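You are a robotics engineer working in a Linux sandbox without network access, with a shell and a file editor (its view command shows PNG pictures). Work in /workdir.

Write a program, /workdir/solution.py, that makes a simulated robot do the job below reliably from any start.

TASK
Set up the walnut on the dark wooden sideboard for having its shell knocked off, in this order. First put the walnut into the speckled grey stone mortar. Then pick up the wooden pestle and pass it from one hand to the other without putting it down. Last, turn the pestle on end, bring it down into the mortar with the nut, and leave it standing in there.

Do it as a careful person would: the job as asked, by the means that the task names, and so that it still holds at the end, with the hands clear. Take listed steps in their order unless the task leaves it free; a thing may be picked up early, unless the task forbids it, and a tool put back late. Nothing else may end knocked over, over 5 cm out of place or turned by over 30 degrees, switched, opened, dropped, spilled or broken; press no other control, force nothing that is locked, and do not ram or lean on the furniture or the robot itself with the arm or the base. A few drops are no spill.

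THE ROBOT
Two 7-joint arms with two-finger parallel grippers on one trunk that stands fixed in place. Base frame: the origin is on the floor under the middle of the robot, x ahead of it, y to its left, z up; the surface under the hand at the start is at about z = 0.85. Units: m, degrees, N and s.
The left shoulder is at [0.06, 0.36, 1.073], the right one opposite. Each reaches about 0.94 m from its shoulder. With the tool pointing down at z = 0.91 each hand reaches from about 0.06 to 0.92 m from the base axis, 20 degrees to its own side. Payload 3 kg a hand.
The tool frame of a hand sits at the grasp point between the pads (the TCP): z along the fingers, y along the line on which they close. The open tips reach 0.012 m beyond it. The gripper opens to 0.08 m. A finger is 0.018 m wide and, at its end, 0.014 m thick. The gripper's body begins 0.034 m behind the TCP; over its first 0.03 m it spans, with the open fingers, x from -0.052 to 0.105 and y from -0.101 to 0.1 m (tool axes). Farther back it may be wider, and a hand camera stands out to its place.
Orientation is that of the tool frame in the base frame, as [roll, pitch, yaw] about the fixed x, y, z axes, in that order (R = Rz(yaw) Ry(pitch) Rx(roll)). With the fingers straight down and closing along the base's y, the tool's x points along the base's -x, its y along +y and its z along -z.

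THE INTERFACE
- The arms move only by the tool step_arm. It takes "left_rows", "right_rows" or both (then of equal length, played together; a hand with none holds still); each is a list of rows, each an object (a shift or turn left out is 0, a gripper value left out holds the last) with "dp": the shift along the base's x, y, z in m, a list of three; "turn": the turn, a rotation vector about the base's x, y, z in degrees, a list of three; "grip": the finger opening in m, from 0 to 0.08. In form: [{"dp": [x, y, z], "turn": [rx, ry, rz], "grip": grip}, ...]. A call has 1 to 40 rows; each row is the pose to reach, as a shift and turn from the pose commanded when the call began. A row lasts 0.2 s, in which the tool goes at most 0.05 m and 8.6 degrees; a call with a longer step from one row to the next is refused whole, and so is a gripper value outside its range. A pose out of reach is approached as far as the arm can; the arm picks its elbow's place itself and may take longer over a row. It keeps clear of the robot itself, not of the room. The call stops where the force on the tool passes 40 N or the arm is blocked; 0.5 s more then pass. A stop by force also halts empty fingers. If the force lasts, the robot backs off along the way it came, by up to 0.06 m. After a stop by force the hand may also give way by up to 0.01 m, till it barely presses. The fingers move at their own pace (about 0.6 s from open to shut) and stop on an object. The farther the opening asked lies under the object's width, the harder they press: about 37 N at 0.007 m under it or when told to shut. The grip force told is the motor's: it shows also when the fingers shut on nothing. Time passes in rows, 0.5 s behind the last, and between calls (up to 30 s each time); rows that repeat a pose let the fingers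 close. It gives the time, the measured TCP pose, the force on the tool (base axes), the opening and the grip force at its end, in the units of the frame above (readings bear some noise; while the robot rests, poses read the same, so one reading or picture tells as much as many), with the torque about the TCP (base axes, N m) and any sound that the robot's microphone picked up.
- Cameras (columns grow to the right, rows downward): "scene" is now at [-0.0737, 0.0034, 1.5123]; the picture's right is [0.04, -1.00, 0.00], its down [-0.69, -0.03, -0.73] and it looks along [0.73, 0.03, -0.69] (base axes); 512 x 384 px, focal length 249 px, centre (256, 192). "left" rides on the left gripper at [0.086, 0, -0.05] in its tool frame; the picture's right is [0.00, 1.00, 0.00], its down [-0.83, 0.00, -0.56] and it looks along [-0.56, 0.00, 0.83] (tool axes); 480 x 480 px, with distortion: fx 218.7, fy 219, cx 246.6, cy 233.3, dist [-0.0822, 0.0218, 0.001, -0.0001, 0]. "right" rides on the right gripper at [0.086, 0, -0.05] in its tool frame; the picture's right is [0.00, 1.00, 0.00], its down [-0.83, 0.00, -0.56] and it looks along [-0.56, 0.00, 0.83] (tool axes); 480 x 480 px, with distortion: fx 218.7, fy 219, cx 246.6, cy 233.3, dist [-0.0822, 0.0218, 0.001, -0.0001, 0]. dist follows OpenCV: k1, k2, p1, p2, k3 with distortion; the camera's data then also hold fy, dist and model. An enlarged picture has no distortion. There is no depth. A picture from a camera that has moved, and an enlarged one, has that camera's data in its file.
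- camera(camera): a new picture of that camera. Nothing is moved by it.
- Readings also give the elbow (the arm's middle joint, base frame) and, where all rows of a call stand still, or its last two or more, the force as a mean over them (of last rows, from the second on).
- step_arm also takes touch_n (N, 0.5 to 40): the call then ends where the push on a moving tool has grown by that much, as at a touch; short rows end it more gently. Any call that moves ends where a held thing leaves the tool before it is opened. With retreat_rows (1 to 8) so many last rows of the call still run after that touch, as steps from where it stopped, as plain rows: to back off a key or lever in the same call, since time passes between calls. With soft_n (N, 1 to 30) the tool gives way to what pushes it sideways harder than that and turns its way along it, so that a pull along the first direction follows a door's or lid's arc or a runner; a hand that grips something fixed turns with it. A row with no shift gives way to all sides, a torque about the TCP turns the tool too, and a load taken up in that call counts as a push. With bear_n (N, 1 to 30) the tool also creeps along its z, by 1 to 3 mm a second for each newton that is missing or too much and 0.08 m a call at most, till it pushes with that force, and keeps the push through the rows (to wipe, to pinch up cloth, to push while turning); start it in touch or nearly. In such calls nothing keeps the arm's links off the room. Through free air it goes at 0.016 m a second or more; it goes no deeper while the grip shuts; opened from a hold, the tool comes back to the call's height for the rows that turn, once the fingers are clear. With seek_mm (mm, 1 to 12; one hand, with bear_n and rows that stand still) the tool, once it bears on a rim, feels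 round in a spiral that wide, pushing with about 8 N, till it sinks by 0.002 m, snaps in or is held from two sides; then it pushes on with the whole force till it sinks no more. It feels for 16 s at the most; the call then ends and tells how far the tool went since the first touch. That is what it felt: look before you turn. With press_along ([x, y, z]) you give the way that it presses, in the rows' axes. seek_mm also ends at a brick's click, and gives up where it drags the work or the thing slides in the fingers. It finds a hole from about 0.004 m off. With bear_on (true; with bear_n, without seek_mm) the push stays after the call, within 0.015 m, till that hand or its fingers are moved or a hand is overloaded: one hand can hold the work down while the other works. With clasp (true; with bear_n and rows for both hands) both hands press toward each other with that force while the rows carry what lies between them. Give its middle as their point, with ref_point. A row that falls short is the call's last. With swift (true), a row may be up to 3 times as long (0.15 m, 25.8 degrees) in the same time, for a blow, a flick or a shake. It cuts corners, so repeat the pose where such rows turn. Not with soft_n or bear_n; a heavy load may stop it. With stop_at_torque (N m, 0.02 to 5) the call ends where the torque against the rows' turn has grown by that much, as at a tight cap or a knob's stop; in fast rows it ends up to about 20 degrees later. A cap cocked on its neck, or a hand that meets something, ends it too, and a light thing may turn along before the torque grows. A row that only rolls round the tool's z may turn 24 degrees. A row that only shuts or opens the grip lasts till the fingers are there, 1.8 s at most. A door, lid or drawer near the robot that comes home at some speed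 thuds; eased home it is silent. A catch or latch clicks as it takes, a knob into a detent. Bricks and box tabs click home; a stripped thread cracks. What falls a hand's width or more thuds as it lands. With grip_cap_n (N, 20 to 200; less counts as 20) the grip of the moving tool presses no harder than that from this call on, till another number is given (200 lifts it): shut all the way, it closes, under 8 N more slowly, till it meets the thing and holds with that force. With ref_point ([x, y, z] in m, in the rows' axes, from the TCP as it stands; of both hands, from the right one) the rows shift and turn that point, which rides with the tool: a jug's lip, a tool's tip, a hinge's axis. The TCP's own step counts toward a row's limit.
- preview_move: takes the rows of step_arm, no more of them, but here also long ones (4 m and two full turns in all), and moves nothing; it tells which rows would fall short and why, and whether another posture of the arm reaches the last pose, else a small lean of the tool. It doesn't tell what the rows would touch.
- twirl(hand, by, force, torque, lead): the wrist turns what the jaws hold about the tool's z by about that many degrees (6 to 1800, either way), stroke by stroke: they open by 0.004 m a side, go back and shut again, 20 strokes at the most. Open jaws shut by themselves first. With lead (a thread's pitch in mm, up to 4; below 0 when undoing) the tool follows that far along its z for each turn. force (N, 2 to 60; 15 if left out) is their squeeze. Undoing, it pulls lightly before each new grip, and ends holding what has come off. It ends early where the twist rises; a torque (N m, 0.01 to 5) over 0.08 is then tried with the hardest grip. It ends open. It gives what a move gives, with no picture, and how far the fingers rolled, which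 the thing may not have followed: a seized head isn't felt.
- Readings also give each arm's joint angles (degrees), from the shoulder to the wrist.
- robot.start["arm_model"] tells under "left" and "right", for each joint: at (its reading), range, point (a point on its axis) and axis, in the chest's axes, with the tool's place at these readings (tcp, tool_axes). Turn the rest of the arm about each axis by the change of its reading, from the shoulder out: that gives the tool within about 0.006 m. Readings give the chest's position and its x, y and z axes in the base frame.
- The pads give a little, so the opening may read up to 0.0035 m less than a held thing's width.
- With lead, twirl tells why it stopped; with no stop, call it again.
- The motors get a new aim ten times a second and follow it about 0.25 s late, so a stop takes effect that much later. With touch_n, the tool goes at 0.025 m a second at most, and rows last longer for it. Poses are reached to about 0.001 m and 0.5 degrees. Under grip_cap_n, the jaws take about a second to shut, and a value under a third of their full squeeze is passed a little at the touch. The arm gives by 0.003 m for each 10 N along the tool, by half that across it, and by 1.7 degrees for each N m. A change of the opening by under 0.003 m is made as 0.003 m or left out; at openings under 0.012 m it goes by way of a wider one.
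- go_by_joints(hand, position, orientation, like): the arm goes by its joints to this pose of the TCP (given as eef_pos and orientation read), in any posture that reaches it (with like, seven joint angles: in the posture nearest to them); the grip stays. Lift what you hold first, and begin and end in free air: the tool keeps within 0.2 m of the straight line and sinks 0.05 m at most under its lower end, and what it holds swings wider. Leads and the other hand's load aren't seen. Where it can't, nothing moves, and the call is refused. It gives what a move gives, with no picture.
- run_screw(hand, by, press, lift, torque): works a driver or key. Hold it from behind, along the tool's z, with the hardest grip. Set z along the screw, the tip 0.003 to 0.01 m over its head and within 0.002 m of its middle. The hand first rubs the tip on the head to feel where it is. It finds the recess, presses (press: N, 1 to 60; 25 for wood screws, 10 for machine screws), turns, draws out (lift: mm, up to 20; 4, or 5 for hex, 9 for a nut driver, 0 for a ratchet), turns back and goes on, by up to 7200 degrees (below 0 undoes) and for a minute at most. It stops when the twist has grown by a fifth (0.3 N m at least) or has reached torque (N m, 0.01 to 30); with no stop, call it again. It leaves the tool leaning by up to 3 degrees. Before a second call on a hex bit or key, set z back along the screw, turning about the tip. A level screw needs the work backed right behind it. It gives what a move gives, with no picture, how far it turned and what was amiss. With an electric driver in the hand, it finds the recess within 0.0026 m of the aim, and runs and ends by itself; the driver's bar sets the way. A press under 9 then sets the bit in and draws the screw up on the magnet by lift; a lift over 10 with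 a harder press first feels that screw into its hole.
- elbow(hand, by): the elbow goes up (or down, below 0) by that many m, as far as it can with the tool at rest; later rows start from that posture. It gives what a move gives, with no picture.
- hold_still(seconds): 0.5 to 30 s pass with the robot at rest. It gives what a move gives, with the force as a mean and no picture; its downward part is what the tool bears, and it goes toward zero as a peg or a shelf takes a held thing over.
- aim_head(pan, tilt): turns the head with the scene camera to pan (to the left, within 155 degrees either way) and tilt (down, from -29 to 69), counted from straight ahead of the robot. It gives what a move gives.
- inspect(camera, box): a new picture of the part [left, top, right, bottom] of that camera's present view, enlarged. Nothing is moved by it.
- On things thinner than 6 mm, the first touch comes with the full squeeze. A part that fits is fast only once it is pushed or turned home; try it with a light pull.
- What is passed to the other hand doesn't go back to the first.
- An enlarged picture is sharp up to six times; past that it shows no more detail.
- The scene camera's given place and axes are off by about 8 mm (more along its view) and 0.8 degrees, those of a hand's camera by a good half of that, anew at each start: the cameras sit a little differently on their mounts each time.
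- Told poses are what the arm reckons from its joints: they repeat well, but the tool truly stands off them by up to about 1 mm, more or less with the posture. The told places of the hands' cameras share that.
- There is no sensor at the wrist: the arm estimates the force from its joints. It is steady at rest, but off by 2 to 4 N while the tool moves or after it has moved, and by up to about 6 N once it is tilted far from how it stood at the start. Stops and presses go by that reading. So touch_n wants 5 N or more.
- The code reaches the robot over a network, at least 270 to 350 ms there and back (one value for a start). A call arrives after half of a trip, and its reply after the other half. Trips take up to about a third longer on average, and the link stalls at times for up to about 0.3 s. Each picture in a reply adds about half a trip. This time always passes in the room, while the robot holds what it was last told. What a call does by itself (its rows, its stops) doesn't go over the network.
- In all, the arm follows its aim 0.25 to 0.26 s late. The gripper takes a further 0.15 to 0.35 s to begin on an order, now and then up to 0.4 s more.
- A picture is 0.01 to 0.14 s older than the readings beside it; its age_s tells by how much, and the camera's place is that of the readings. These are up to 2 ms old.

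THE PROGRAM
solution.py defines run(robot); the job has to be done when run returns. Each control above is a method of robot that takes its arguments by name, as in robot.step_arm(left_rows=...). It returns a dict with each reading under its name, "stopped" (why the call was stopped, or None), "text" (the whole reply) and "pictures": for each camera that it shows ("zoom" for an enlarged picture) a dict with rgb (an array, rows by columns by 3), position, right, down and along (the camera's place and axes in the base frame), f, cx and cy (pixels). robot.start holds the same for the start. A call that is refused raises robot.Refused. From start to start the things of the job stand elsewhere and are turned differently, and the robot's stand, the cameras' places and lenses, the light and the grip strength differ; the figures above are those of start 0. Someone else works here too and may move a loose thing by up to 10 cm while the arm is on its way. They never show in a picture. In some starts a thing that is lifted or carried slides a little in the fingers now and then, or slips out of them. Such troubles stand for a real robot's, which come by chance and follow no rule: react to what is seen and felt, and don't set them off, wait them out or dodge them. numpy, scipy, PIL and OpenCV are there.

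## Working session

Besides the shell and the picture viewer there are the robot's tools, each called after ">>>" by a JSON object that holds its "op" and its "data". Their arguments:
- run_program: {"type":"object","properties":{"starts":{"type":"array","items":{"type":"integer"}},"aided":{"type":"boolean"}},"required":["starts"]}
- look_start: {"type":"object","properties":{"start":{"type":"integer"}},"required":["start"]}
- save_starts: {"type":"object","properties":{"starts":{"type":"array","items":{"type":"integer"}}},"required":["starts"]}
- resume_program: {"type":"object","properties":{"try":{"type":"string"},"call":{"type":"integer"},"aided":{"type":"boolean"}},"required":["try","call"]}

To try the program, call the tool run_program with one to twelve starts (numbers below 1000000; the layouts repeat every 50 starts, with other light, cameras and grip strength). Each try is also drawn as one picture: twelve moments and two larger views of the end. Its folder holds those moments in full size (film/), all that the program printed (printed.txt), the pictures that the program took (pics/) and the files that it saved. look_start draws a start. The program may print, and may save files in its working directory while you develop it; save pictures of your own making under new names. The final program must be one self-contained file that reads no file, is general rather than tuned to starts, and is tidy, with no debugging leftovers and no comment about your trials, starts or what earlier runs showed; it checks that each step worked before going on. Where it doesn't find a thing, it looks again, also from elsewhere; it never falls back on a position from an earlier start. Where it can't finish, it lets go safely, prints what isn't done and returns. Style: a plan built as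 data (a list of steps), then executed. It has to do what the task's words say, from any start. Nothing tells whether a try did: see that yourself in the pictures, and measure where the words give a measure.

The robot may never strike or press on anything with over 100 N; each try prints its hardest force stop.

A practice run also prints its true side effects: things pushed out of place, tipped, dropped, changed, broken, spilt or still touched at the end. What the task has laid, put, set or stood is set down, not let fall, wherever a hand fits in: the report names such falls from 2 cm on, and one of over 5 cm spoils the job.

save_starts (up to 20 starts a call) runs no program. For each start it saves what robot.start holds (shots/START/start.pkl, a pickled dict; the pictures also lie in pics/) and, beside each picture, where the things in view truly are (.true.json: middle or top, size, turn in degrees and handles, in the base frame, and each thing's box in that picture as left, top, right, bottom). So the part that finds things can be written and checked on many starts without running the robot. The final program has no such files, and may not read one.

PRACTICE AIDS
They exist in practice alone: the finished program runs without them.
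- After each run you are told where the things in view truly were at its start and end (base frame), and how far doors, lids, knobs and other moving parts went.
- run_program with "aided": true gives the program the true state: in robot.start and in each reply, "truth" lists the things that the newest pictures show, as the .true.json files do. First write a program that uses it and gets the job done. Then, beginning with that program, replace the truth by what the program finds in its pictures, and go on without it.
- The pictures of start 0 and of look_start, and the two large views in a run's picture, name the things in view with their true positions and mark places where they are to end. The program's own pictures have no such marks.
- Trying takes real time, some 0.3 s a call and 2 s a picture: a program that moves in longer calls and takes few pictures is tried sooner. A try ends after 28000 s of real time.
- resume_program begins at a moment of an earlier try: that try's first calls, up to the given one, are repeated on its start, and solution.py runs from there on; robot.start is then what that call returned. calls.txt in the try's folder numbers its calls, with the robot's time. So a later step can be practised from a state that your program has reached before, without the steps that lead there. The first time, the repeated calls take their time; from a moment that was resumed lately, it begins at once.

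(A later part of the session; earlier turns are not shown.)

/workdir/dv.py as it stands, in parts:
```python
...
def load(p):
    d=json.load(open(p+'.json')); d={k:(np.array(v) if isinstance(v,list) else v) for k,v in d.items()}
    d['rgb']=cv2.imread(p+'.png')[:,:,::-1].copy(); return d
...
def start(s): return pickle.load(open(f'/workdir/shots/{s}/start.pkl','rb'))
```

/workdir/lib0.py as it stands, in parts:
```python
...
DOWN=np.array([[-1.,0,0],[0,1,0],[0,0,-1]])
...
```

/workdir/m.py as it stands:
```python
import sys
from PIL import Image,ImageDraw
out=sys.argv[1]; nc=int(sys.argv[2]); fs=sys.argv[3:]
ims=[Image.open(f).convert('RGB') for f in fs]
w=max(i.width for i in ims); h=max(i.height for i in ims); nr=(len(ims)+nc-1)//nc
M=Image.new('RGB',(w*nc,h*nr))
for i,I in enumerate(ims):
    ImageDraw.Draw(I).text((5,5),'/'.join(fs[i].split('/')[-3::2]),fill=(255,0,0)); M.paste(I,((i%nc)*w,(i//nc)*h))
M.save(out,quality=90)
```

>>> {"op": "run_program", "data": {"starts": [0,15], "aided": true}}

```text
start 0: the program ran to its end; ended at 93 s after 52 calls; force stops 0; side effects: none; picture: runs/007_start0/film.png
truly, at the start (base frame, m): walnut middle [0.741, -0.219, 0.865], turned 8.0 degrees; mortar middle [0.718, -0.035, 0.895], turned -5.0 degrees; boxwood pestle middle [0.463, 0.218, 0.866], turned 52.0 degrees; felt polishing block middle [0.458, -0.127, 0.872], turned -86.0 degrees; tone arm middle [0.557, 0.464, 0.969], turned to 0.0 degrees (shut 0.0, open 48.0); beeswax tin middle [0.461, -0.006, 0.865], turned -86.0 degrees; record player plug middle [0.849, 0.379, 0.97], turned -86.0 degrees; record player knob middle [0.372, 0.46, 0.896], turned to 0.0 degrees (shut 0.0, open 90.0)
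truly, at the end (base frame, m): walnut middle [0.741, -0.219, 0.865], turned 8.0 degrees; mortar middle [0.718, -0.035, 0.895], turned -5.0 degrees; boxwood pestle middle [0.711, -0.024, 0.948], turned -112.0 degrees; tone arm middle [0.557, 0.464, 0.969], turned to 0.0 degrees (shut 0.0, open 48.0); beeswax tin middle [0.461, -0.006, 0.865], turned -86.0 degrees; felt polishing block middle [0.458, -0.127, 0.872], turned -86.0 degrees; record player knob middle [0.372, 0.46, 0.896], turned to 0.0 degrees (shut 0.0, open 90.0); right sideboard drawer middle [0.574, -0.049, 0.722], slid to 0.0 (shut 0.0, open 0.316); record platter middle [0.539, 0.666, 0.945], turned to -0.0 degrees (shut 0.0, open 360.0); record player middle [0.542, 0.621, 0.904], turned -86.0 degrees
truly, parts that move: tone arm turns from 0 (shut) to 48 (open) degrees: 0 at the start, 0 to 0 on the way, 0 at the end; record player knob turns from 0 (shut) to 90 (open) degrees: 0 at the start, 0 to 0 on the way, 0 at the end; middle sideboard drawer slides from 0 (shut) to 316 (open) mm: 0 at the start, 0 to 0 on the way, 0 at the end; right sideboard drawer slides from 0 (shut) to 316 (open) mm: 0 at the start, 0 to 0 on the way, 0 at the end; record platter turns from 0 (shut) to 360 (open) degrees: -0 at the start, -0 to -0 on the way, -0 at the end
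7] t 64.6 []
move right [ 0.717 -0.073  1.015] err [-0.0006  0.02    0.0004] 1.18 stopped in row 12 (right hand): the force on the tool changed by as much as was asked; the commanded pose now lies on the row's line, as far along as the tool got F [0.9, 2.4, 0.9] open 0.025 q [35.1, 23.5, -15.3, 111.0, -46.2, 1.9, -122.4] t 67.9 []
   truth boxwood pestle [0.716, -0.055, 0.961] -145.0 86 [0.885, 1.037]
   truth mortar [0.718, -0.035, 0.895] -5.0 0 [0.85, 0.94]
move right [ 0.717 -0.033  1.033] err [ 0.0007 -0.0003 -0.0003] 1.02 None F [0.3, 2.3, 0.6] open 0.025 q [33.7, 22.8, -11.1, 108.5, -43.5, 7.8, -126.3] t 68.9 []
move right [0.717 0.007 1.033] err [-0.0001 -0.001  -0.0002] 0.65 None F [1.1, -1.0, 1.0] open 0.025 q [37.2, 25.5, -11.4, 103.9, -44.5, 10.7, -122.3] t 73.9 []
   truth boxwood pestle [0.717, 0.0, 0.979] -121.0 85 [0.903, 1.056]
   truth mortar [0.718, -0.035, 0.895] -5.0 0 [0.85, 0.94]
move right [ 0.717 -0.033  1.033] err [-0.0002  0.002   0.0002] 0.97 None F [2.4, 1.9, 0.4] open 0.025 q [33.8, 22.9, -11.4, 108.6, -44.8, 6.2, -123.6] t 75.7 []
move right [ 0.717 -0.073  1.033] err [0.0001 0.0111 0.0016] 0.54 stopped in row 18 (right hand): the force on the tool changed by as much as was asked; the commanded pose now lies on the row's line, as far along as the tool got F [1.3, 3.8, 1.3] open 0.025 q [30.6, 20.9, -10.7, 111.7, -44.9, 4.4, -126.0] t 80.2 []
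   truth boxwood pestle [0.717, -0.063, 0.98] -163.0 86 [0.905, 1.055]
   truth mortar [0.718, -0.035, 0.895] -5.0 0 [0.85, 0.94]
move right [ 0.717 -0.018  1.013] err [ 0.0003 -0.0017 -0.0014] 0.5 None F [2.1, 1.8, 0.3] open 0.025 q [35.7, 25.8, -12.7, 106.8, -47.8, 6.3, -120.3] t 82.1 []
move right [ 0.717 -0.018  0.98 ] err [-0.0004 -0.0017  0.0237] 0.54 stopped in row 7 (right hand): the force on the tool changed by as much as was asked; the commanded pose now lies on the row's line, as far along as the tool got F [2.4, 0.8, 1.6] open 0.025 q [37.1, 26.7, -14.8, 106.8, -49.8, 5.0, -117.7] t 84.4 []
   truth boxwood pestle [0.716, -0.021, 0.949] -149.0 86 [0.874, 1.024]
grip right 0.05 0.0502 0.0 None [2.0, 1.1, 0.6]
   truth boxwood pestle [0.709, -0.024, 0.948] 8.0 92 [0.874, 1.023]
move right [ 0.661 -0.031  1.061] err [ 0.0003  0.0007 -0.0012] 0.1 None F [1.6, 2.3, -0.4] open 0.0502 q [37.9, 13.0, -12.8, 117.6, -50.6, 9.6, -118.6] t 87.7 []
   truth boxwood pestle [0.711, -0.024, 0.948] -166.0 90 [0.874, 1.022]
   truth boxwood pestle [0.711, -0.024, 0.948] -112.0 90 [0.874, 1.022]

start 15: the program ran to its end; ended at 95 s after 52 calls; force stops 0; side effects: none; picture: runs/007_start15/film.png
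truly, at the start (base frame, m): walnut middle [0.837, -0.197, 0.865], turned 180.0 degrees; mortar middle [0.723, -0.033, 0.895], turned -60.0 degrees; boxwood pestle middle [0.558, 0.133, 0.866], turned 44.0 degrees; felt polishing block middle [0.557, -0.216, 0.872], turned -88.0 degrees; beeswax tin middle [0.562, -0.095, 0.865], turned -88.0 degrees; tone arm middle [0.591, 0.418, 0.969], turned to 0.0 degrees (shut 0.0, open 48.0); record player plug middle [0.881, 0.329, 0.97], turned -88.0 degrees; record player knob middle [0.406, 0.418, 0.896], turned to 0.0 degrees (shut 0.0, open 90.0)
truly, at the end (base frame, m): walnut middle [0.837, -0.197, 0.865], turned 180.0 degrees; mortar middle [0.723, -0.032, 0.895], turned -60.0 degrees; boxwood pestle middle [0.727, -0.051, 0.948], turned 155.0 degrees; mortar top [0.723, -0.032, 0.874], turned -60.0 degrees; beeswax tin middle [0.562, -0.095, 0.865], turned -88.0 degrees; tone arm middle [0.591, 0.418, 0.969], turned to 0.0 degrees (shut 0.0, open 48.0); felt polishing block middle [0.557, -0.216, 0.872], turned -88.0 degrees; record player knob middle [0.406, 0.418, 0.896], turned to 0.0 degrees (shut 0.0, open 90.0); right sideboard drawer middle [0.599, -0.094, 0.722], slid to 0.0 (shut 0.0, open 0.316); record platter middle [0.577, 0.621, 0.945], turned to -0.0 degrees (shut 0.0, open 360.0); record player middle [0.579, 0.576, 0.904], turned -88.0 degrees; record player plug middle [0.881, 0.329, 0.97], turned -88.0 degrees
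truly, parts that move: tone arm turns from 0 (shut) to 48 (open) degrees: 0 at the start, 0 to 0 on the way, 0 at the end; record player knob turns from 0 (shut) to 90 (open) degrees: 0 at the start, 0 to 0 on the way, 0 at the end; middle sideboard drawer slides from 0 (shut) to 316 (open) mm: 0 at the start, 0 to 0 on the way, 0 at the end; right sideboard drawer slides from 0 (shut) to 316 (open) mm: 0 at the start, 0 to 0 on the way, 0 at the end; record platter turns from 0 (shut) to 360 (open) degrees: -0 at the start, -0 to -0 on the way, -0 at the end
e commanded pose now lies on the row's line, as far along as the tool got F [-1.8, 3.0, 1.3] open 0.0205 q [29.7, 23.6, -10.4, 110.2, -47.3, 3.0, -123.4] t 70.4 []
   truth boxwood pestle [0.723, -0.059, 0.964] 154.0 88 [0.889, 1.039]
   truth mortar [0.723, -0.032, 0.895] -60.0 0 [0.85, 0.94]
move right [ 0.723 -0.035  1.032] err [-0.0009 -0.0003 -0.0012] 0.85 None F [-1.3, -0.3, 0.4] open 0.0205 q [31.4, 23.4, -9.2, 107.4, -46.9, 7.9, -123.5] t 71.5 []
move right [0.723 0.005 1.032] err [ 0.002  -0.0045  0.0009] 0.87 stopped in row 21 (right hand): the force on the tool changed by as much as was asked; the commanded pose now lies on the row's line, as far along as the tool got F [-0.8, 0.3, 0.4] open 0.0205 q [33.5, 26.0, -8.1, 102.6, -46.4, 11.4, -121.8] t 76.8 []
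   truth boxwood pestle [0.725, 0.0, 0.982] -142.0 87 [0.906, 1.057]
   truth mortar [0.723, -0.032, 0.895] -60.0 0 [0.85, 0.94]
move right [ 0.723 -0.035  1.032] err [-0.0006  0.0008 -0.0005] 0.82 None F [-1.3, 1.4, 0.9] open 0.0203 q [29.2, 23.4, -6.9, 107.7, -45.5, 6.8, -124.8] t 78.0 []
move right [ 0.723 -0.075  1.032] err [-0.0012  0.0128  0.    ] 0.3 stopped in row 17 (right hand): the force on the tool changed by as much as was asked; the commanded pose now lies on the row's line, as far along as the tool got F [0.3, 0.9, -0.3] open 0.0203 q [27.3, 21.6, -7.3, 110.4, -46.3, 5.4, -125.7] t 82.1 []
   truth boxwood pestle [0.721, -0.061, 0.981] 177.0 87 [0.906, 1.056]
   truth mortar [0.723, -0.032, 0.895] -60.0 0 [0.85, 0.94]
move right [ 0.723 -0.02   1.012] err [ 0.001  -0.0002 -0.0004] 0.37 None F [-1.0, 0.2, 1.1] open 0.0203 q [33.0, 26.6, -10.4, 105.3, -49.9, 6.4, -118.5] t 83.3 []
move right [ 0.723 -0.02   0.98 ] err [0.0004 0.0005 0.0197] 0.18 stopped in row 9 (right hand): the force on the tool changed by as much as was asked; the commanded pose now lies on the row's line, as far along as the tool got F [-1.3, 0.4, 1.3] open 0.0203 q [34.1, 27.8, -11.8, 105.1, -51.6, 5.7, -116.6] t 86.0 []
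   truth boxwood pestle [0.723, -0.019, 0.949] -173.0 87 [0.874, 1.024]
grip right 0.05 0.0504 0.0 None [-1.2, 0.3, 1.2]
   truth boxwood pestle [0.728, -0.034, 0.948] -75.0 90 [0.874, 1.023]
move right [ 0.668 -0.031  1.056] err [ 0.0004 -0.0003 -0.0001] 0.08 None F [0.1, 0.3, 0.6] open 0.0504 q [35.6, 14.2, -11.0, 116.3, -53.1, 9.1, -116.4] t 89.2 []
   truth boxwood pestle [0.724, -0.048, 0.949] -46.0 92 [0.873, 1.024]
   truth boxwood pestle [0.727, -0.051, 0.948] 155.0 90 [0.874, 1.022]
```

```bash
cd /workdir; for s in 0 15; do sed -n '21,200p' runs/007_start$s/printed.txt | sed -E 's/stopped in row ([0-9]+).* F /STOP F /; s/ q \[.*//; s/truth boxwood pestle/P/; s/move right//' | grep -v mortar | tr -d '\n' | sed -E 's/ +/ /g; s/\[[-0-9. ]+\] err/\nerr/g' | cut -c1-175; echo; done; p=runs/007_start15/pics; python3 m.py v/a.jpg 3 $(ls $p/*.png | sed -n '10,13p;15p') $(ls runs/007_start0/pics/*.png | sed -n '11p')
```

```text
chest axes: [[1.0, 0.0, 0.0001], [0.0, 1.0, 0.0001], [-0.0001, -0.0001, 1.0]]head pan, tilt: [2.2, 43.3]grip right 0.0 0.0253 36.8 None [1.2, -0.5, 0.3] P [0.5, 0.016, 0.996] 
err [ 0.0005 0. -0.0001] 0.1 None F [0.4, 0.5, 1.0] open 0.0605 P [0.5, 0.016, 0.996] 90.0 3 [0.974, 1.018]move left 
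err [-0.0007 0.0008 0.0006] 0.3 None F [-0.8, 0.2, 0.5] open 0.0605 P [0.5, 0.016, 0.996] 90.0 3 [0.974, 1.018] 
err [-0.0008 -0.0004 0.0014] 0.1 None F [0.4, 0.2, 0.1] open 0.0253 
err [ 0.0007 0.0004 -0.0001] 0.45 None F [-0.3, -0.4, -1.3] open 0.0253 P [0.502, -0.008, 1.073] 103.0 15 [1.04, 1.106] in hand [-0.0383 0.0007 0.0386] 
err [ 0.0003 0.0005 -0.0004] 0.2 None F [-1.2, -0.4, -0.2] open 0.0253 P [0.508, -0.015, 1.063] 113.0 31 [1.012, 1.114] in hand [-0.0379 0.0006 0.0387] 
err [-0.0002 -0.0002 0.0001] 0.27 None F [-0.2, 0.4, -1.0] open 0.0253 P [0.518, -0.026, 1.055] 123.0 47 [0.989, 1.12] in hand [-0.0382 0.0012 0.0382] 
err [-0.0006 -0.0003 0.0001] 0.56 None F [0.2, 0.6, 1.3] open 0.0253 P [0.535, -0.038, 1.047] 131.0 62 [0.972, 1.123] in hand [-0.0382 0.0013 0.0393] 
err [ 0.0005 0.0008 -0.0005] 0.42 None F [1.1, 0.7, 0.8] open 0.0253 P [0.556, -0.049, 1.044] 142.0 75 [0.966, 1.122] in hand [-0.0383 0.0011 0.0388] 
err [-0.0005 -0.001 0.0001] 0.41 None F [1.3, 2.3, -0.8] open 0.0253 P [0.58, -0.062, 1.046] -152.0 88 [0.971, 1.121] in hand [-0.0383 0.0009 0.0383]off [ 0.0005 -0.001 -0.054
err [ 0.0008 -0.0003 -0.0004] 0.23 None F [0.6, 2.6, 0.9] open 0.0253 P [0.718, -0.034, 1.035] -162.0 87 [0.96, 1.11] 
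err [-0.001 0.0003 0.0015] 0.21 None F [1.3, 2.7, 1.0] open 0.0253 P [0.716, -0.033, 0.967] -161.0 87 [0.892, 1.042] 
err [-0.0007 0.0005 0.023 ] 0.26 STOP F [-0.7, 1.9, 1.1] open 0.0253 P [0.717, -0.033, 0.949] -160.0 87 [0.874, 1.024] 
err [0.0005 0.0004 0. ] 0.3 None F [-0.8, 2.3, -0.4] open 0.0253 
err [ 0.0003 -0.0079 0.0003] 0.71 STOP F [1.0, 0.2, -0.9] open 0.025 P [0.717, -0.007, 0.953] -116.0 86 [0.876, 1.029] 
err [-0.0001 0.0002 0. ] 0.58 None F [0.3, 0.7, 0.6] open 0.025 
err [-0.0001 0.0146 0.0006] 0.61 STOP F [0.5, 2.9, -0.9] open 0.0253 P [0.717, -0.056, 0.951] 154.0 87 [0.876, 1.027] 
err [ 0.0001 -0.0004 -0.0007] 0.55 None F [2.1, 2.5, -0.1] open 0.0253 
err [ 0.0001 -0.0028 -0.0002] 0.74 STOP F [0.8, 0.9, 0.8] open 0.025 P [0.717, -0.002, 0.961] -118.0 85 [0.885, 1.038] 
err [-0.0004 -0.0002 0. ] 0.66 None F [0.7, 2.5, 0.2] open 0.025 
err [-0.0006 0.02 0.0004] 1.18 STOP F [0.9, 2.4, 0.9] open 0.025 P [0.716, -0.055, 0.961] -145.0 86 [0.885, 1.037] 
err [ 0.0007 -0.0003 -0.0003] 1.02 None F [0.3, 2.3, 0.6] open 0.025 
err [-0.0001 -0.001 -0.0002] 0.65 None F [1.1, -1.0, 1.0] open 0.025 P [0.717, 0.0, 0.979] -121.0 85 [0.903, 1.056] 
err [-0.0002 0.002 0.0002] 0.97 None F [2.4, 1.9, 0.4] open 0.025 
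err [0.0001 0.0111 0.0016] 0.54 STOP F [1.3, 3.8, 1.3] open 0.025 P [0.717, -0.063, 0.98] -163.0 86 [0.905, 1.055] 
err [ 0.0003 -0.0017 -0.0014] 0.5 None F [2.1, 1.8, 0.3] open 0.025 
err [-0.0004 -0.0017 0.0237] 0.54 STOP F [2.4, 0.8, 1.6] open 0.025 P [0.716, -0.021, 0.949] -149.0 86 [0.874, 1.024]grip right 0.05 0.0502 0.0 None [2.0, 1.1, 0.6] P [0.709, 
err [ 0.0003 0.0007 -0.0012] 0.1 None F [1.6, 2.3, -0.4] open 0.0502 P [0.711, -0.024, 0.948] -166.0 90 [0.874, 1.022] P [0.711, -0.024, 0.948] -112.0 90 [0.874, 1.022]

chest position: [0.0002, 0.0, 1.0733]chest axes: [[1.0, 0.0, -0.0001], [0.0, 1.0, 0.0], [0.0001, 0.0, 1.0]]head pan, tilt: [-1.3, 44.1]grip right 0.0 0.0247 25.5 None [-0.6, 0
err [0.0005 0.0002 0.0001] 0.1 None F [-0.1, -1.1, -1.7] open 0.0603 P [0.501, 0.015, 0.998] 89.0 2 [0.976, 1.019]move left 
err [-0.0007 -0.0002 0.0002] 0.14 None F [0.1, -0.5, -1.3] open 0.0603 P [0.501, 0.015, 0.998] 89.0 2 [0.977, 1.019] 
err [-0.0004 -0.0001 0.001 ] 0.14 None F [-1.2, -0.1, -4.4] open 0.0247 
err [ 0.0002 0.0002 -0.001 ] 0.13 None F [-0.1, 0.0, -1.4] open 0.0247 P [0.503, -0.008, 1.072] 102.0 16 [1.037, 1.106] in hand [-0.0382 -0.0005 0.0383] 
err [ 0. -0.0001 0.0009] 0.38 None F [-2.4, 0.2, -0.9] open 0.0247 P [0.509, -0.015, 1.065] 112.0 32 [1.013, 1.116] in hand [-0.0377 -0.0006 0.0382] 
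err [-0.0005 -0.0001 -0.0005] 0.25 None F [-1.7, 0.3, -0.7] open 0.0247 P [0.52, -0.024, 1.054] 121.0 48 [0.988, 1.121] in hand [-0.0379 -0.0011 0.0392] 
err [ 0.0002 0.0006 -0.0002] 0.26 None F [-1.7, -0.2, -0.1] open 0.0247 P [0.536, -0.036, 1.048] 129.0 63 [0.973, 1.124] in hand [-0.0376 -0.0003 0.0388] 
err [-0.0006 -0.0002 -0. ] 0.45 None F [-2.5, 0.0, -0.5] open 0.0247 P [0.556, -0.048, 1.045] 135.0 77 [0.967, 1.124] in hand [-0.0378 -0.0008 0.0387] 
err [ 0. -0.0008 0.0003] 0.41 None F [-1.2, 0.9, -0.4] open 0.0247 P [0.58, -0.06, 1.047] 175.0 88 [0.972, 1.121] in hand [-0.0373 -0.0007 0.0381]off [ 0. 0.0008 -0.0533] 
err [ 0.0003 0.0006 -0.0009] 0.43 None F [-1.8, 0.2, -0.1] open 0.0247 P [0.724, -0.033, 1.036] 173.0 89 [0.961, 1.11] 
err [-0.0003 0.0002 0.0002] 0.14 None F [-2.5, 0.4, -0.3] open 0.0247 P [0.724, -0.034, 0.967] 173.0 88 [0.892, 1.041] 
err [ 0.0003 -0.0001 0.022 ] 0.18 STOP F [-1.6, 0.2, 2.0] open 0.0247 P [0.724, -0.034, 0.948] 173.0 88 [0.874, 1.023] 
err [ 0.0005 -0.0003 -0.0001] 0.22 None F [-1.2, 0.2, -1.2] open 0.0247 
err [ 0.0003 -0.0072 -0.0003] 1.0 STOP F [-0.1, -1.8, 2.0] open 0.0237 P [0.723, -0.006, 0.953] -118.0 87 [0.877, 1.029] 
err [-0.0011 0.001 0.0005] 1.0 None F [-1.1, 1.5, 0.2] open 0.0203 
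err [-0.0001 0.0176 0.0012] 1.14 STOP F [-0.2, 4.3, 0.5] open 0.0205 P [0.723, -0.055, 0.955] 144.0 88 [0.88, 1.03] 
err [ 0.0003 -0.0002 -0.0012] 0.86 None F [-0.5, 1.3, -1.0] open 0.0205 
err [-0.0001 -0.0104 0.0001] 0.41 STOP F [-2.7, 0.5, 1.4] open 0.0203 P [0.723, -0.005, 0.963] -146.0 87 [0.888, 1.038] 
err [ 0.0002 0.0008 -0.0005] 0.25 None F [-0.5, 1.4, -0.5] open 0.0203 
err [0. 0.0142 0.001 ] 0.86 STOP F [-1.8, 3.0, 1.3] open 0.0205 P [0.723, -0.059, 0.964] 154.0 88 [0.889, 1.039] 
err [-0.0009 -0.0003 -0.0012] 0.85 None F [-1.3, -0.3, 0.4] open 0.0205 
err [ 0.002 -0.0045 0.0009] 0.87 STOP F [-0.8, 0.3, 0.4] open 0.0205 P [0.725, 0.0, 0.982] -142.0 87 [0.906, 1.057] 
err [-0.0006 0.0008 -0.0005] 0.82 None F [-1.3, 1.4, 0.9] open 0.0203 
err [-0.0012 0.0128 0. ] 0.3 STOP F [0.3, 0.9, -0.3] open 0.0203 P [0.721, -0.061, 0.981] 177.0 87 [0.906, 1.056] 
err [ 0.001 -0.0002 -0.0004] 0.37 None F [-1.0, 0.2, 1.1] open 0.0203 
err [0.0004 0.0005 0.0197] 0.18 STOP F [-1.3, 0.4, 1.3] open 0.0203 P [0.723, -0.019, 0.949] -173.0 87 [0.874, 1.024]grip right 0.05 0.0504 0.0 None [-1.2, 0.3, 1.2] P [0.728,
err [ 0.0004 -0.0003 -0.0001] 0.08 None F [0.1, 0.3, 0.6] open 0.0504 P [0.724, -0.048, 0.949] -46.0 92 [0.873, 1.024] P [0.727, -0.051, 0.948] 155.0 90 [0.874, 1.022]
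```

View /workdir/v/a.jpg

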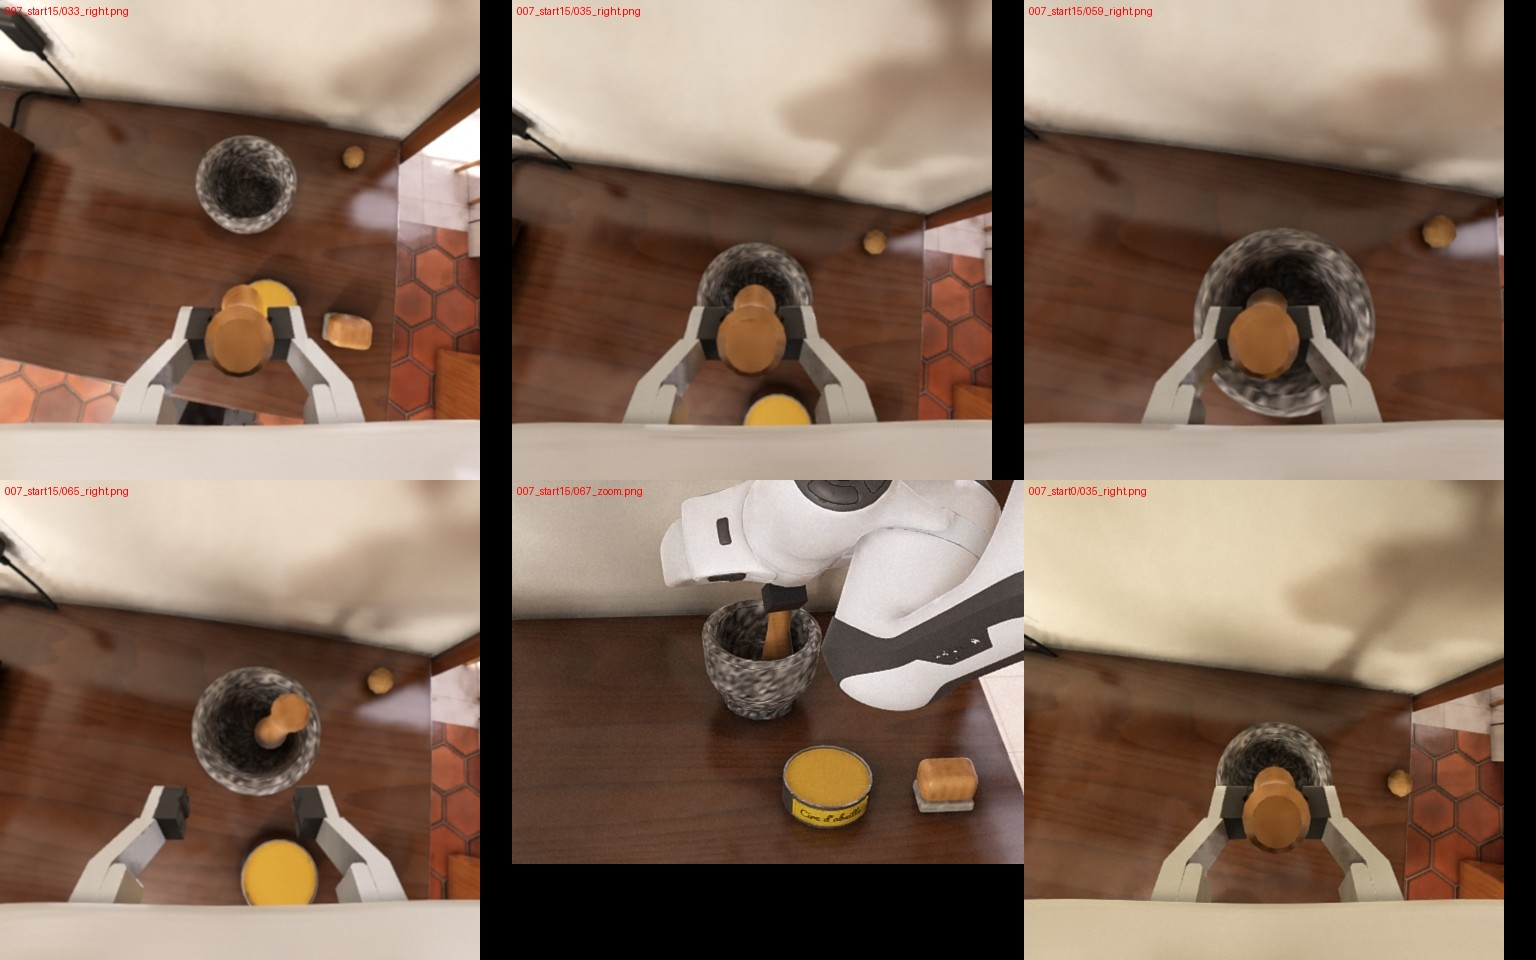

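```bash
cd /workdir
cat > p1_geo.py <<'E'
"""Walnut into the mortar, pestle from hand to hand, pestle stood in the mortar.

The job is the list PLAN at the end of this file. Things are found with the two
hand cameras, and every move is first played through on a model of the arm and
of the room. Lengths are in metres, angles in degrees, places in the base frame.
"""
from collections import namedtuple
from itertools import product

import cv2
import numpy as np
from scipy import ndimage
from scipy.spatial.transform import Rotation

# ------------------------------------------------------------------ shapes

X, Y, Z = np.eye(3)
TOP = 0.85                      # height of the sideboard's top
TOP_DEPTH = 0.48                # from its back edge to its front edge
TOP_FREE = 0.67                 # from the record player to its right end
RIM, FLOOR = TOP + 0.09, TOP + 0.024    # heights of the mortar's rim and floor
RIM_INNER, RIM_OUTER = 0.05, 0.065

# Outlines as (place along the axis, radius); a pestle's axis points to its head.
PROFILE = {
    "walnut": [(-0.016 * np.cos(a), 0.0168 * np.sin(a)) for a in np.linspace(0, np.pi, 13)],
    "pestle": [(-0.074, 0), (-0.074, 0.009), (-0.067, 0.012), (-0.044, 0.0095), (0.004, 0.0115),
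               (0.048, 0.018), (0.062, 0.018), (0.074, 0.011), (0.074, 0)],
    "mortar": [(-0.045, 0), (-0.045, 0.042), (-0.033, 0.042), (-0.005, 0.06), (0.025, 0.064),
               (0.045, 0.063), (0.045, 0)],
    "tin": [(0.012, 0), (0.012, 0.043), (0.015, 0.043), (0.015, 0)],
    "block": [(-0.005, 0), (-0.005, 0.027), (0.022, 0.027), (0.022, 0)],
}
MIDDLE = {"walnut": TOP + 0.0155, "pestle": TOP + 0.016, "mortar": TOP + 0.045,
          "tin": TOP + 0.015, "block": TOP + 0.022}

# ---------------------------------------------------------------- geometry

Thing = namedtuple("Thing", "centre axis")
Pose = namedtuple("Pose", "p R")


def unit(v):
    v = np.asarray(v, float)
    return v / np.maximum(np.linalg.norm(v, axis=-1, keepdims=True), 1e-12)


def length(v):
    return np.linalg.norm(v, axis=-1)


def flat(v):
    return np.asarray(v, float) * [1, 1, 0]


def at_height(point, z):
    return flat(point) + z * Z


def turn(axis, angle):
    return Rotation.from_rotvec(unit(axis) * angle, degrees=True).as_matrix()


def turn_between(first, second):
    """Rotation vector that takes one orientation to the other."""
    return Rotation.from_matrix(second @ first.T).as_rotvec(degrees=True)


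def angle_between(a, b):
    return float(np.degrees(np.arccos(np.clip(unit(a) @ unit(b), -1, 1))))


def swing(a, b):
    """Smallest rotation that takes direction a to direction b."""
    return turn(np.cross(a, b), angle_between(a, b))


def frame(z, x):
    """Orientation with this z axis and its x axis as near to x as can be."""
    z = unit(z)
    x = unit(x - z * (x @ z))
    return np.stack([x, np.cross(z, x), z], axis=1)


def to_base(pose, thing):
    return Thing(pose.p + pose.R @ thing.centre, pose.R @ thing.axis)


def to_tool(pose, thing):
    return Thing((thing.centre - pose.p) @ pose.R, thing.axis @ pose.R)


def shifted(pose, shift):
    return Pose(pose.p + shift, pose.R)


def backed(pose, distance):
    """The pose drawn back along the fingers."""
    return shifted(pose, -distance * pose.R[:, 2])


def hand_boxes(opening):
    """The gripper as boxes (low corner, high corner) in its tool frame; fingers first."""
    half = opening / 2
    boxes = []
    for width, inner, outer, back, tip in ((0.009, 0, 0.014, -0.006, 0.012),
                                           (0.01, 0.009, 0.021, -0.016, -0.006),
                                           (0.0105, 0.012, 0.026, -0.034, -0.016)):
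        boxes.append([(-width, half + inner, back), (width, half + outer, tip)])
        boxes.append([(-width, -half - outer, back), (width, -half - inner, tip)])
    boxes += [[(-0.021, -0.102, -0.07), (0.021, 0.102, -0.034)],
              [(-0.026, -0.104, -0.125), (0.026, 0.102, -0.07)],
              [(-0.052, -0.017, -0.082), (-0.02, 0.017, -0.044)],
              [(0.02, -0.008, -0.098), (0.075, 0.008, -0.066)],
              [(0.07, -0.015, -0.083), (0.106, 0.015, -0.047)]]
    return np.array(boxes)


class Board:
    """The sideboard's top: x runs from its back edge into the wall, y along it to the left."""

    def __init__(self, origin, toward_wall):
        self.origin = origin
        self.axes = frame(Z, toward_wall)

    def local(self, points):
        return (points - self.origin) @ self.axes

    def place(self, x, y, z=TOP):
        return self.origin + np.stack(np.broadcast_arrays(x, y, z), axis=-1) @ self.axes.T

    def inset(self, points):
        """How far points lie within the free top, whose corner by the record player is the origin."""
        x, y, _ = np.moveaxis(self.local(points), -1, 0)
        return np.minimum.reduce([-x, x + TOP_DEPTH, -y, y + TOP_FREE])


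E
cat > p2a.py <<'E'
# ---------------------------------------------------------------- pictures

def sample(image, pixels, outside=0.0):
    """Values of a one-channel image at (column, row) positions."""
    return ndimage.map_coordinates(image, [pixels[..., 1], pixels[..., 0]], order=1, cval=outside)


def fill(mask, pixels):
    """Paint the convex hull of the pixel positions into the mask."""
    hull = cv2.convexHull(np.round(np.clip(pixels, -9000, 9000) * 16).astype(np.int32).reshape(-1, 2))
    cv2.fillConvexPoly(mask, hull, 1, shift=4)


class View:
    """A hand camera's picture with its geometry and the pose of the hand that took it."""

    def __init__(self, picture, pose, opening, mount_error):
        self.rgb = cv2.GaussianBlur(np.asarray(picture["rgb"], np.float32), (0, 0), 0.8) + 4
        self.shape = self.rgb.shape[:2]
        self.pose, self.opening = pose, opening
        self.position = np.array(picture["position"]) + pose.R @ mount_error[:3]
        told = np.array([picture["right"], picture["down"], picture["along"]]).T
        self.axes = turn(told[:, 2], mount_error[3]) @ told
        self.focal = np.array([picture["f"], picture.get("fy", picture["f"])])
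        self.middle = np.array([picture["cx"], picture["cy"]]) - 0.5
        self.radial = np.array(picture.get("dist", (0, 0)))[:2]

    def _distortion(self, xy):
        r2 = np.minimum((xy ** 2).sum(-1, keepdims=True), 9)
        return 1 + self.radial[0] * r2 + self.radial[1] * r2 ** 2

    def project(self, points):
        local = (points - self.position) @ self.axes
        xy = local[..., :2] / np.maximum(local[..., 2:], 1e-3)
        return self.middle + self.focal * xy * self._distortion(xy)

    def on_level(self, pixels, z):
        """Where the rays through these pixels meet a height."""
        seen = xy = (pixels - self.middle) / self.focal
        for _ in range(6):
            xy = seen / self._distortion(xy)
        rays = np.concatenate([xy, np.ones_like(xy[..., :1])], axis=-1) @ self.axes.T
        return self.position + rays * (z - self.position[2]) / np.minimum(rays[..., 2:], -1e-3)

    def scale(self, point):
        """Pixels a metre at this point."""
        return self.focal[0] / max((point - self.position) @ self.axes[:, 2], 0.02)

    def own_hand(self):
        """Mask of what the fingers and the gripper's body hide."""
        mask = np.zeros(self.shape, np.uint8)
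        boxes = list(hand_boxes(self.opening)[:6])
        boxes += [np.array([(0.021, y, -0.08), (0.022, y + 0.02, -0.034)]) for y in np.arange(-0.1, 0.09, 0.02)]
        for box in boxes:
            fill(mask, self.project(self.pose.p + np.array(list(product(*box.T))) @ self.pose.R.T))
        return cv2.dilate(mask, np.ones((7, 7), np.uint8))


def strongest_fall(image, pixels, normals, reach):
    """Along each normal: how far away the image falls most steeply, and by how much."""
    reach = int(np.ceil(reach))
    steps = np.arange(-reach - 4, reach + 5)
    profiles = sample(image, pixels[:, None] + steps[:, None] * normals[:, None], np.nan)
    falls = np.nan_to_num(ndimage.correlate1d(profiles, [0.2, 0.4, 0.4, 0, -0.4, -0.4, -0.2], axis=1))
    best = np.argmax((falls * (1 - 0.4 * (steps / reach) ** 2))[:, 4:-4], axis=1) + 4
    before, peak, after = (falls[np.arange(len(best)), best + k] for k in (-1, 0, 1))
    fraction = 0.5 * (after - before) / np.maximum(2 * peak - before - after, 1e-9)
    return steps[best] + np.clip(fraction, -1, 1), peak


def robust_step(slopes, misses, weights, spread):
    """Least-squares change of the parameters, in which far-off misses count little."""
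    step, trust = np.zeros(slopes.shape[1]), np.ones(len(misses))
    for _ in range(6):
        weighted = slopes.T * (weights * trust)
        step = np.linalg.solve(weighted @ slopes + 0.05 * np.eye(len(step)), weighted @ misses)
        trust = 1 / (1 + ((misses - slopes @ step) / spread) ** 2) ** 2
    return step


def pad_edges(opening):
    """Points on the outline of the dark finger pads, and points just outside, in the tool frame."""
    half, points, outward = opening / 2, [], []
    for side, t in product((-1, 1), np.linspace(0.15, 0.85, 8)):
        across, along = side * (half + 0.002 + 0.007 * t), -0.005 + 0.016 * t
        points += [(0.009, across, 0.0118), (-0.009, across, -0.006), (0.009, side * (half + 0.009), along)]
        outward += [Z, -X, side * Y]
    return np.array(points), np.array(points) + 0.001 * np.array(outward)


def find_mount_error(picture, pose, opening):
    """Shift (tool frame) and roll of a hand camera from its told place, seen from the finger pads."""
    on, off = (pose.p + points @ pose.R.T for points in pad_edges(opening))
    view = View(picture, pose, opening, np.zeros(4))
    dark = -np.log(view.rgb.mean(2))
    across, along = np.arange(-0.014, 0.0141, 0.0007), np.arange(-0.02, 0.0201, 0.002)
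    shifts = np.array(list(product(across, across, along))) @ view.axes.T
    inside, outside = (sample(dark, view.project(p - shifts[:, None])) for p in (2 * on - off, off))
    error = np.append(shifts[np.argmax(np.clip(inside - outside, -0.5, 0.5).mean(1))] @ pose.R, 0)
    nudges = np.diag([0.001, 0.001, 0.001, 0.5])
    for _ in range(3):
        view = View(picture, pose, opening, error)
        pixels = view.project(on)
        tangents = unit(view.project(on + np.roll(on, -3, axis=0)[:3].repeat(1, 0)[np.arange(len(on)) % 3] - on[np.arange(len(on)) % 3]) - pixels)
        normals = view.project(off) - pixels
        normals = unit(normals - tangents * (normals * tangents).sum(1, keepdims=True))
        misses, falls = strongest_fall(dark, pixels, normals, 4)
        slopes = np.stack([((View(picture, pose, opening, error + n).project(on) - pixels) * normals).sum(1)
                           for n in nudges], axis=1)
        error = error + nudges @ robust_step(slopes, misses, np.clip(falls / 0.4, 0, 1), 1.5)
    return error, np.mean((np.abs(misses) < 1.5) & (falls > 0.2)), misses.reshape(2,8,3).mean(1)


E
cat p1_geo.py p2a.py > t_see.py; python3 - <<'E'
from t_see import *
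import dv
np.set_printoptions(precision=2,suppress=True,linewidth=200)
L=[];Ms=[]
for s in range(30):
    st=dv.start(s)
    for c in('left','right'):
        pose=Pose(np.array(st[c+'_eef_pos']),Rotation.from_euler('xyz',st[c+'_orientation'],degrees=True).as_matrix())
        e,q,m=find_mount_error(st['pictures'][c],pose,0.08); v=View(st['pictures'][c],pose,.08,np.zeros(4))
        L.append(np.r_[(pose.R@e[:3])@v.axes*1000,e[3],q]); Ms.append(m)
L=np.array(L); print(L.mean(0),L.std(0),L.min(0),L.max(0)); print(np.median(Ms,0),np.std(Ms,0)); print(L[:,4]); print(L[:2])
E
```

```text
[ 1.49 -1.79 -3.33  0.25  0.64] [4.1  3.66 7.   1.04 0.07] [ -8.4  -13.11 -18.75  -1.74   0.42] [13.12  7.21 10.75  3.57  0.83]
[[-0.45 -0.41  0.01]
 [-0.89 -0.54 -0.01]] [[2.13 1.83 0.31]
 [2.56 2.05 0.34]]
[0.67 0.69 0.67 0.65 0.62 0.65 0.5  0.62 0.77 0.65 0.54 0.65 0.65 0.67 0.69 0.67 0.67 0.67 0.67 0.71 0.83 0.62 0.75 0.5  0.5  0.58 0.69 0.5  0.54 0.62 0.62 0.65 0.65 0.69 0.62 0.67 0.65 0.5  0.67
 0.65 0.67 0.65 0.67 0.67 0.67 0.67 0.65 0.69 0.69 0.67 0.42 0.67 0.67 0.65 0.67 0.67 0.69 0.67 0.73 0.6 ]
[[ -2.32   4.22   3.56  -0.09   0.67]
 [  2.24  -7.6  -13.23  -0.62   0.69]]
```

```bash
cd /workdir; python3 - <<'E'
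from t_see import *
import pickle
from lib0 import DOWN
np.set_printoptions(precision=4,suppress=True,linewidth=200)
o=pickle.load(open('runs/005_start13/hand.pkl','rb'))
pose=Pose(np.array([0.4992,-0.12,1.1499]),DOWN)
e,q,m=find_mount_error(o[0]['pictures']['zoom'],pose,0.08); print(e,q,m)
ims=[]
for i,g in enumerate((0.08,0.0304,0.0)):
    v=View(o[i]['pictures']['zoom'],pose,g,e); im=np.clip(o[i]['pictures']['zoom']['rgb']**0.6*9,0,255).astype(np.uint8); im=cv2.resize(im,None,fx=3,fy=3,interpolation=cv2.INTER_CUBIC)
    uv=v.project(pose.p+pad_edges(g)[0]@pose.R.T)*3+1
    for u in uv: cv2.circle(im,tuple(int(round(a)) for a in u),1,(255,0,0),-1)
    cs,_=cv2.findContours(v.own_hand(),cv2.RETR_LIST,1); cv2.drawContours(im,[c*3+1 for c in cs],-1,(0,255,0),1)
    r=int(uv[:,1].mean()); ims.append(im[max(0,r-200):r+(380 if i==0 else 300)])
cv2.imwrite('v/a.jpg',np.vstack(ims[:2])[:,:,::-1])
E
```

```text
[ 0.0073  0.0034 -0.0114  1.4493] 0.6458333333333334 [[-0.0236 -1.5411 -0.0004]
 [-1.7018 -0.0182 -0.1138]]
```

View /workdir/v/a.jpg

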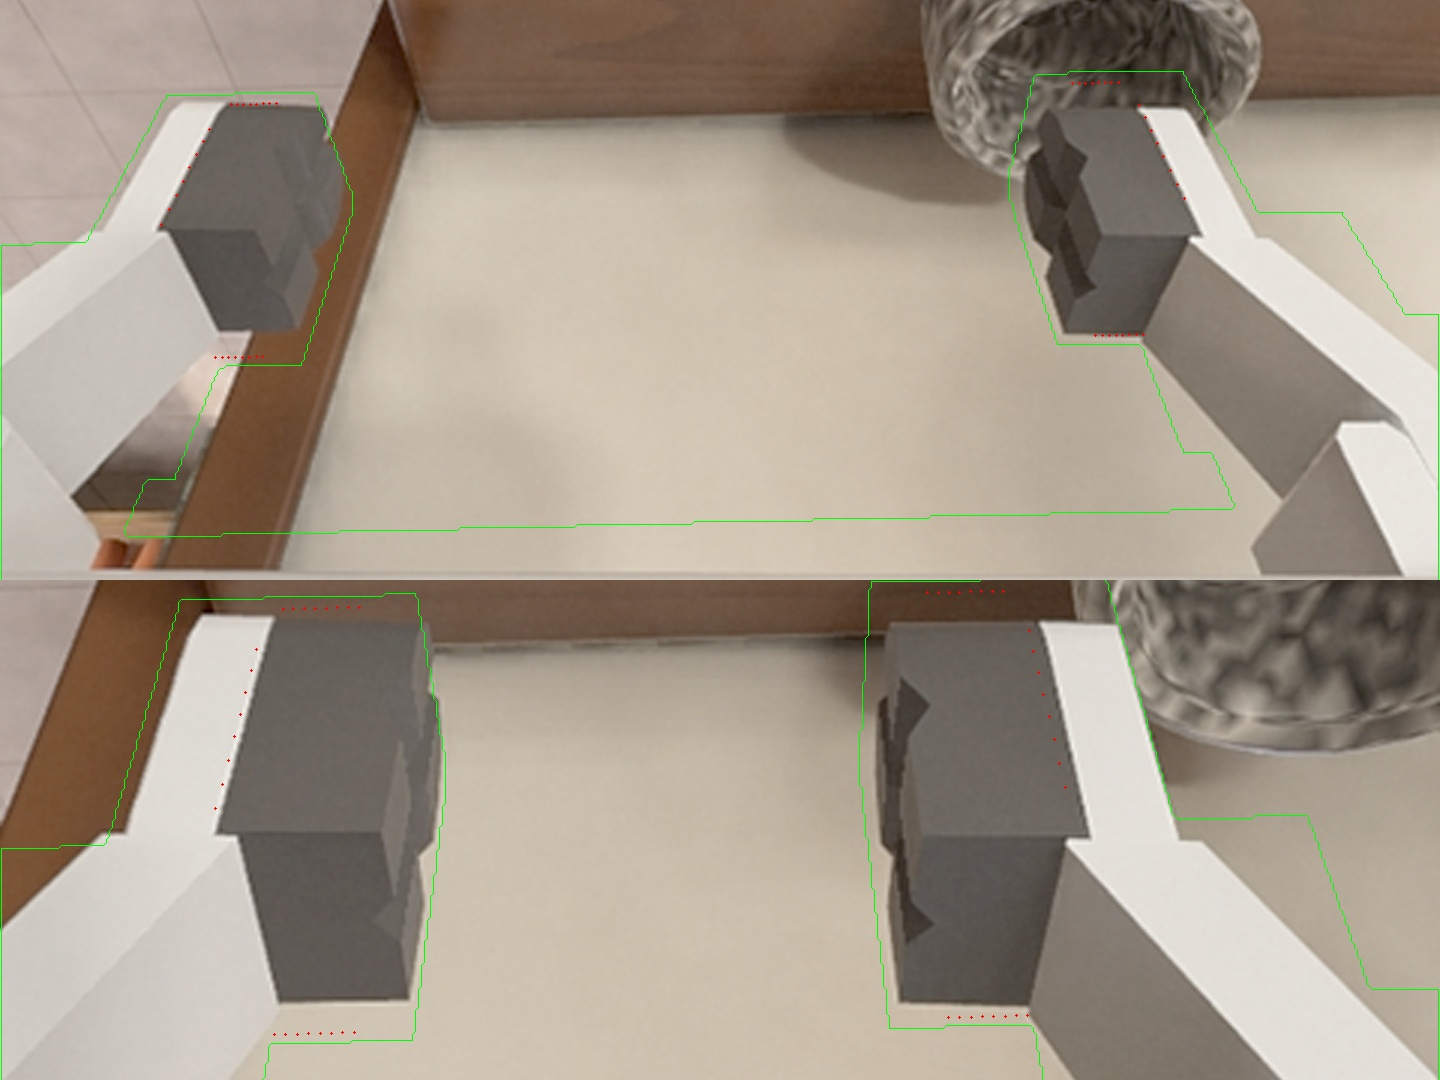

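```bash
cd /workdir; python3 - <<'E'
from t_see import *
import pickle
from lib0 import DOWN
from scipy.optimize import least_squares
np.set_printoptions(precision=4,suppress=True,linewidth=200)
o=pickle.load(open('runs/005_start13/hand.pkl','rb'))
pose=Pose(np.array([0.4992,-0.12,1.1499]),DOWN)
e0=find_mount_error(o[0]['pictures']['zoom'],pose,0.08)[0]
offs=[]
for i,g in enumerate((0.08,0.0304)):
    v=View(o[i]['pictures']['zoom'],pose,g,e0); uv=v.project(pose.p+pad_edges(g)[0]@pose.R.T)*3+1; offs.append(max(0,int(uv[:,1].mean())-200)-(580 if i else 0))
obs=[dict(A=[(158,229),(1203,234)],B=[(218,330),(1143,333)],T=[(228,103),(1138,108)]),dict(A=[(216,832),(1090,836)],B=[(279,1002),(1030,1005)],T=[(274,617),(1040,622)])]
def res(p):
    e=np.r_[p[:3]/1000,p[3]]; t,tb,zt,xb=p[4:]/1000; r=[]
    for i,g in enumerate((0.08,0.0304)):
        v=View(o[i]['pictures']['zoom'],pose,g,e)
        for k,s in enumerate((-1,1)):
            for n,P in (('A',(.00875,s*(g/2+t),-.0056)),('B',(-xb,s*(g/2+tb),-.0056)),('T',(.00875,s*(g/2+t),zt))):
                r+=list(v.project(pose.p+pose.R@np.array(P))*3+1-[0,offs[i]]-obs[i][n][k])
    return r
s=least_squares(res,[0,0,0,0,10,10,11,8.75],diff_step=None); print(s.x,np.round(s.fun,1))
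E
```

```text
[  7.8149   1.5714 -12.4496  -0.2694   9.3031   8.2484   9.6736   8.812 ] [ 0.4  1.2  2.6  0.4 -3.5 -0.6 -2.   1.2 -1.2  1.8  3.1 -1.2  0.5  0.3 -0.7 -1.3  0.5  0.2 -1.8  0.5  1.5 -0.6  0.8 -1.1]
```

```bash
cd /workdir; python3 - <<'E'
s=open('p2a.py').read()
a=s.index('def pad_edges'); 
s=s[:a]+'''def pad_edges(opening):
    """Points on the outline of the dark finger pads with their ways along it and outward (tool frame)."""
    half, rows = opening / 2, []
    for side, t in product((-1, 1), np.linspace(0.15, 0.85, 8)):
        across = side * (half + 0.002 + 0.0065 * t)
        rows += [[(0.00875, across, 0.0097), Y, Z],
                 [(-0.00875, across, -0.0056), Y, -X],
                 [(0.00875, side * (half + 0.0093), -0.005 + 0.014 * t), Z, side * Y]]
    return np.moveaxis(np.array(rows), 1, 0)


def find_mount_error(picture, pose, opening):
    """Shift (tool frame) and roll of a hand camera from its told place, and how well the pads fit it."""
    points, along, outward = pad_edges(opening) @ pose.R.T
    points = points + pose.p
    view = View(picture, pose, opening, np.zeros(4))
    dark = -np.log(view.rgb.mean(2))
    sideways, depths = np.arange(-0.014, 0.0141, 0.0007), np.arange(-0.024, 0.0241, 0.002)
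    shifts = np.array(list(product(sideways, sideways, depths))) @ view.axes.T
    inside, outside = (sample(dark, view.project(points + step * outward - shifts[:, None]))
                       for step in (-0.001, 0.001))
    error = np.append(shifts[np.argmax(np.clip(inside - outside, -0.5, 0.5).mean(1))] @ pose.R, 0)
    nudges = np.diag([0.001, 0.001, 0.001, 0.5])
    for _ in range(3):
        view = View(picture, pose, opening, error)
        pixels = view.project(points)
        tangents = unit(view.project(points + 0.001 * along) - pixels)
        normals = view.project(points + 0.001 * outward) - pixels
        normals = unit(normals - tangents * (normals * tangents).sum(1, keepdims=True))
        misses, falls = strongest_fall(dark, pixels, normals, 4)
        slopes = np.stack([((View(picture, pose, opening, error + nudge).project(points) - pixels) * normals).sum(1)
                           for nudge in nudges], axis=1)
        error = error + nudges @ robust_step(slopes, misses, np.clip(falls / 0.4, 0, 1), 2.5)
    return error, np.mean((np.abs(misses) < 2) & (falls > 0.2)), misses.reshape(2,8,3).mean(1)


'''
open('p2a.py','w').write(s)
E
cat p1_geo.py p2a.py > t_see.py; cat > t_cal.py <<'E'
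from t_see import *
import dv
np.set_printoptions(precision=2,suppress=True,linewidth=200)
L=[];Ms=[]
for s in range(30):
    st=dv.start(s)
    for c in('left','right'):
        pose=Pose(np.array(st[c+'_eef_pos']),Rotation.from_euler('xyz',st[c+'_orientation'],degrees=True).as_matrix())
        e,q,m=find_mount_error(st['pictures'][c],pose,0.08); v=View(st['pictures'][c],pose,.08,np.zeros(4))
        L.append(np.r_[(pose.R@e[:3])@v.axes*1000,e[3],q]); Ms.append(m)
L=np.array(L); print(L.mean(0),L.std(0),L.min(0),L.max(0)); print(np.median(Ms,0),np.std(Ms,0)); print(L[:,4]); print(L[26:28])
E
python3 t_cal.py
```

```text
[-0.17 -0.44 -1.34 -0.01  0.95] [3.04 2.94 5.3  0.32 0.1 ] [ -8.58  -6.85 -14.23  -0.66   0.67] [7.86 8.56 8.25 1.03 1.  ]
[[-0.3  -0.24  0.13]
 [-0.32 -0.25  0.13]] [[1.13 0.53 0.09]
 [0.82 0.22 0.09]]
[1.   1.   1.   1.   1.   1.   1.   1.   1.   1.   0.96 1.   1.   1.   1.   0.94 1.   0.85 1.   0.71 0.73 1.   0.67 1.   1.   0.83 1.   1.   1.   0.81 1.   1.   1.   0.94 1.   1.   1.   0.83 1.
 1.   0.67 1.   1.   1.   1.   1.   1.   1.   1.   1.   0.94 0.85 1.   0.69 1.   0.88 0.83 0.9  0.83 1.  ]
[[ -0.21   4.42   2.45   0.3    1.  ]
 [  1.75   0.71 -14.23  -0.3    1.  ]]
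```

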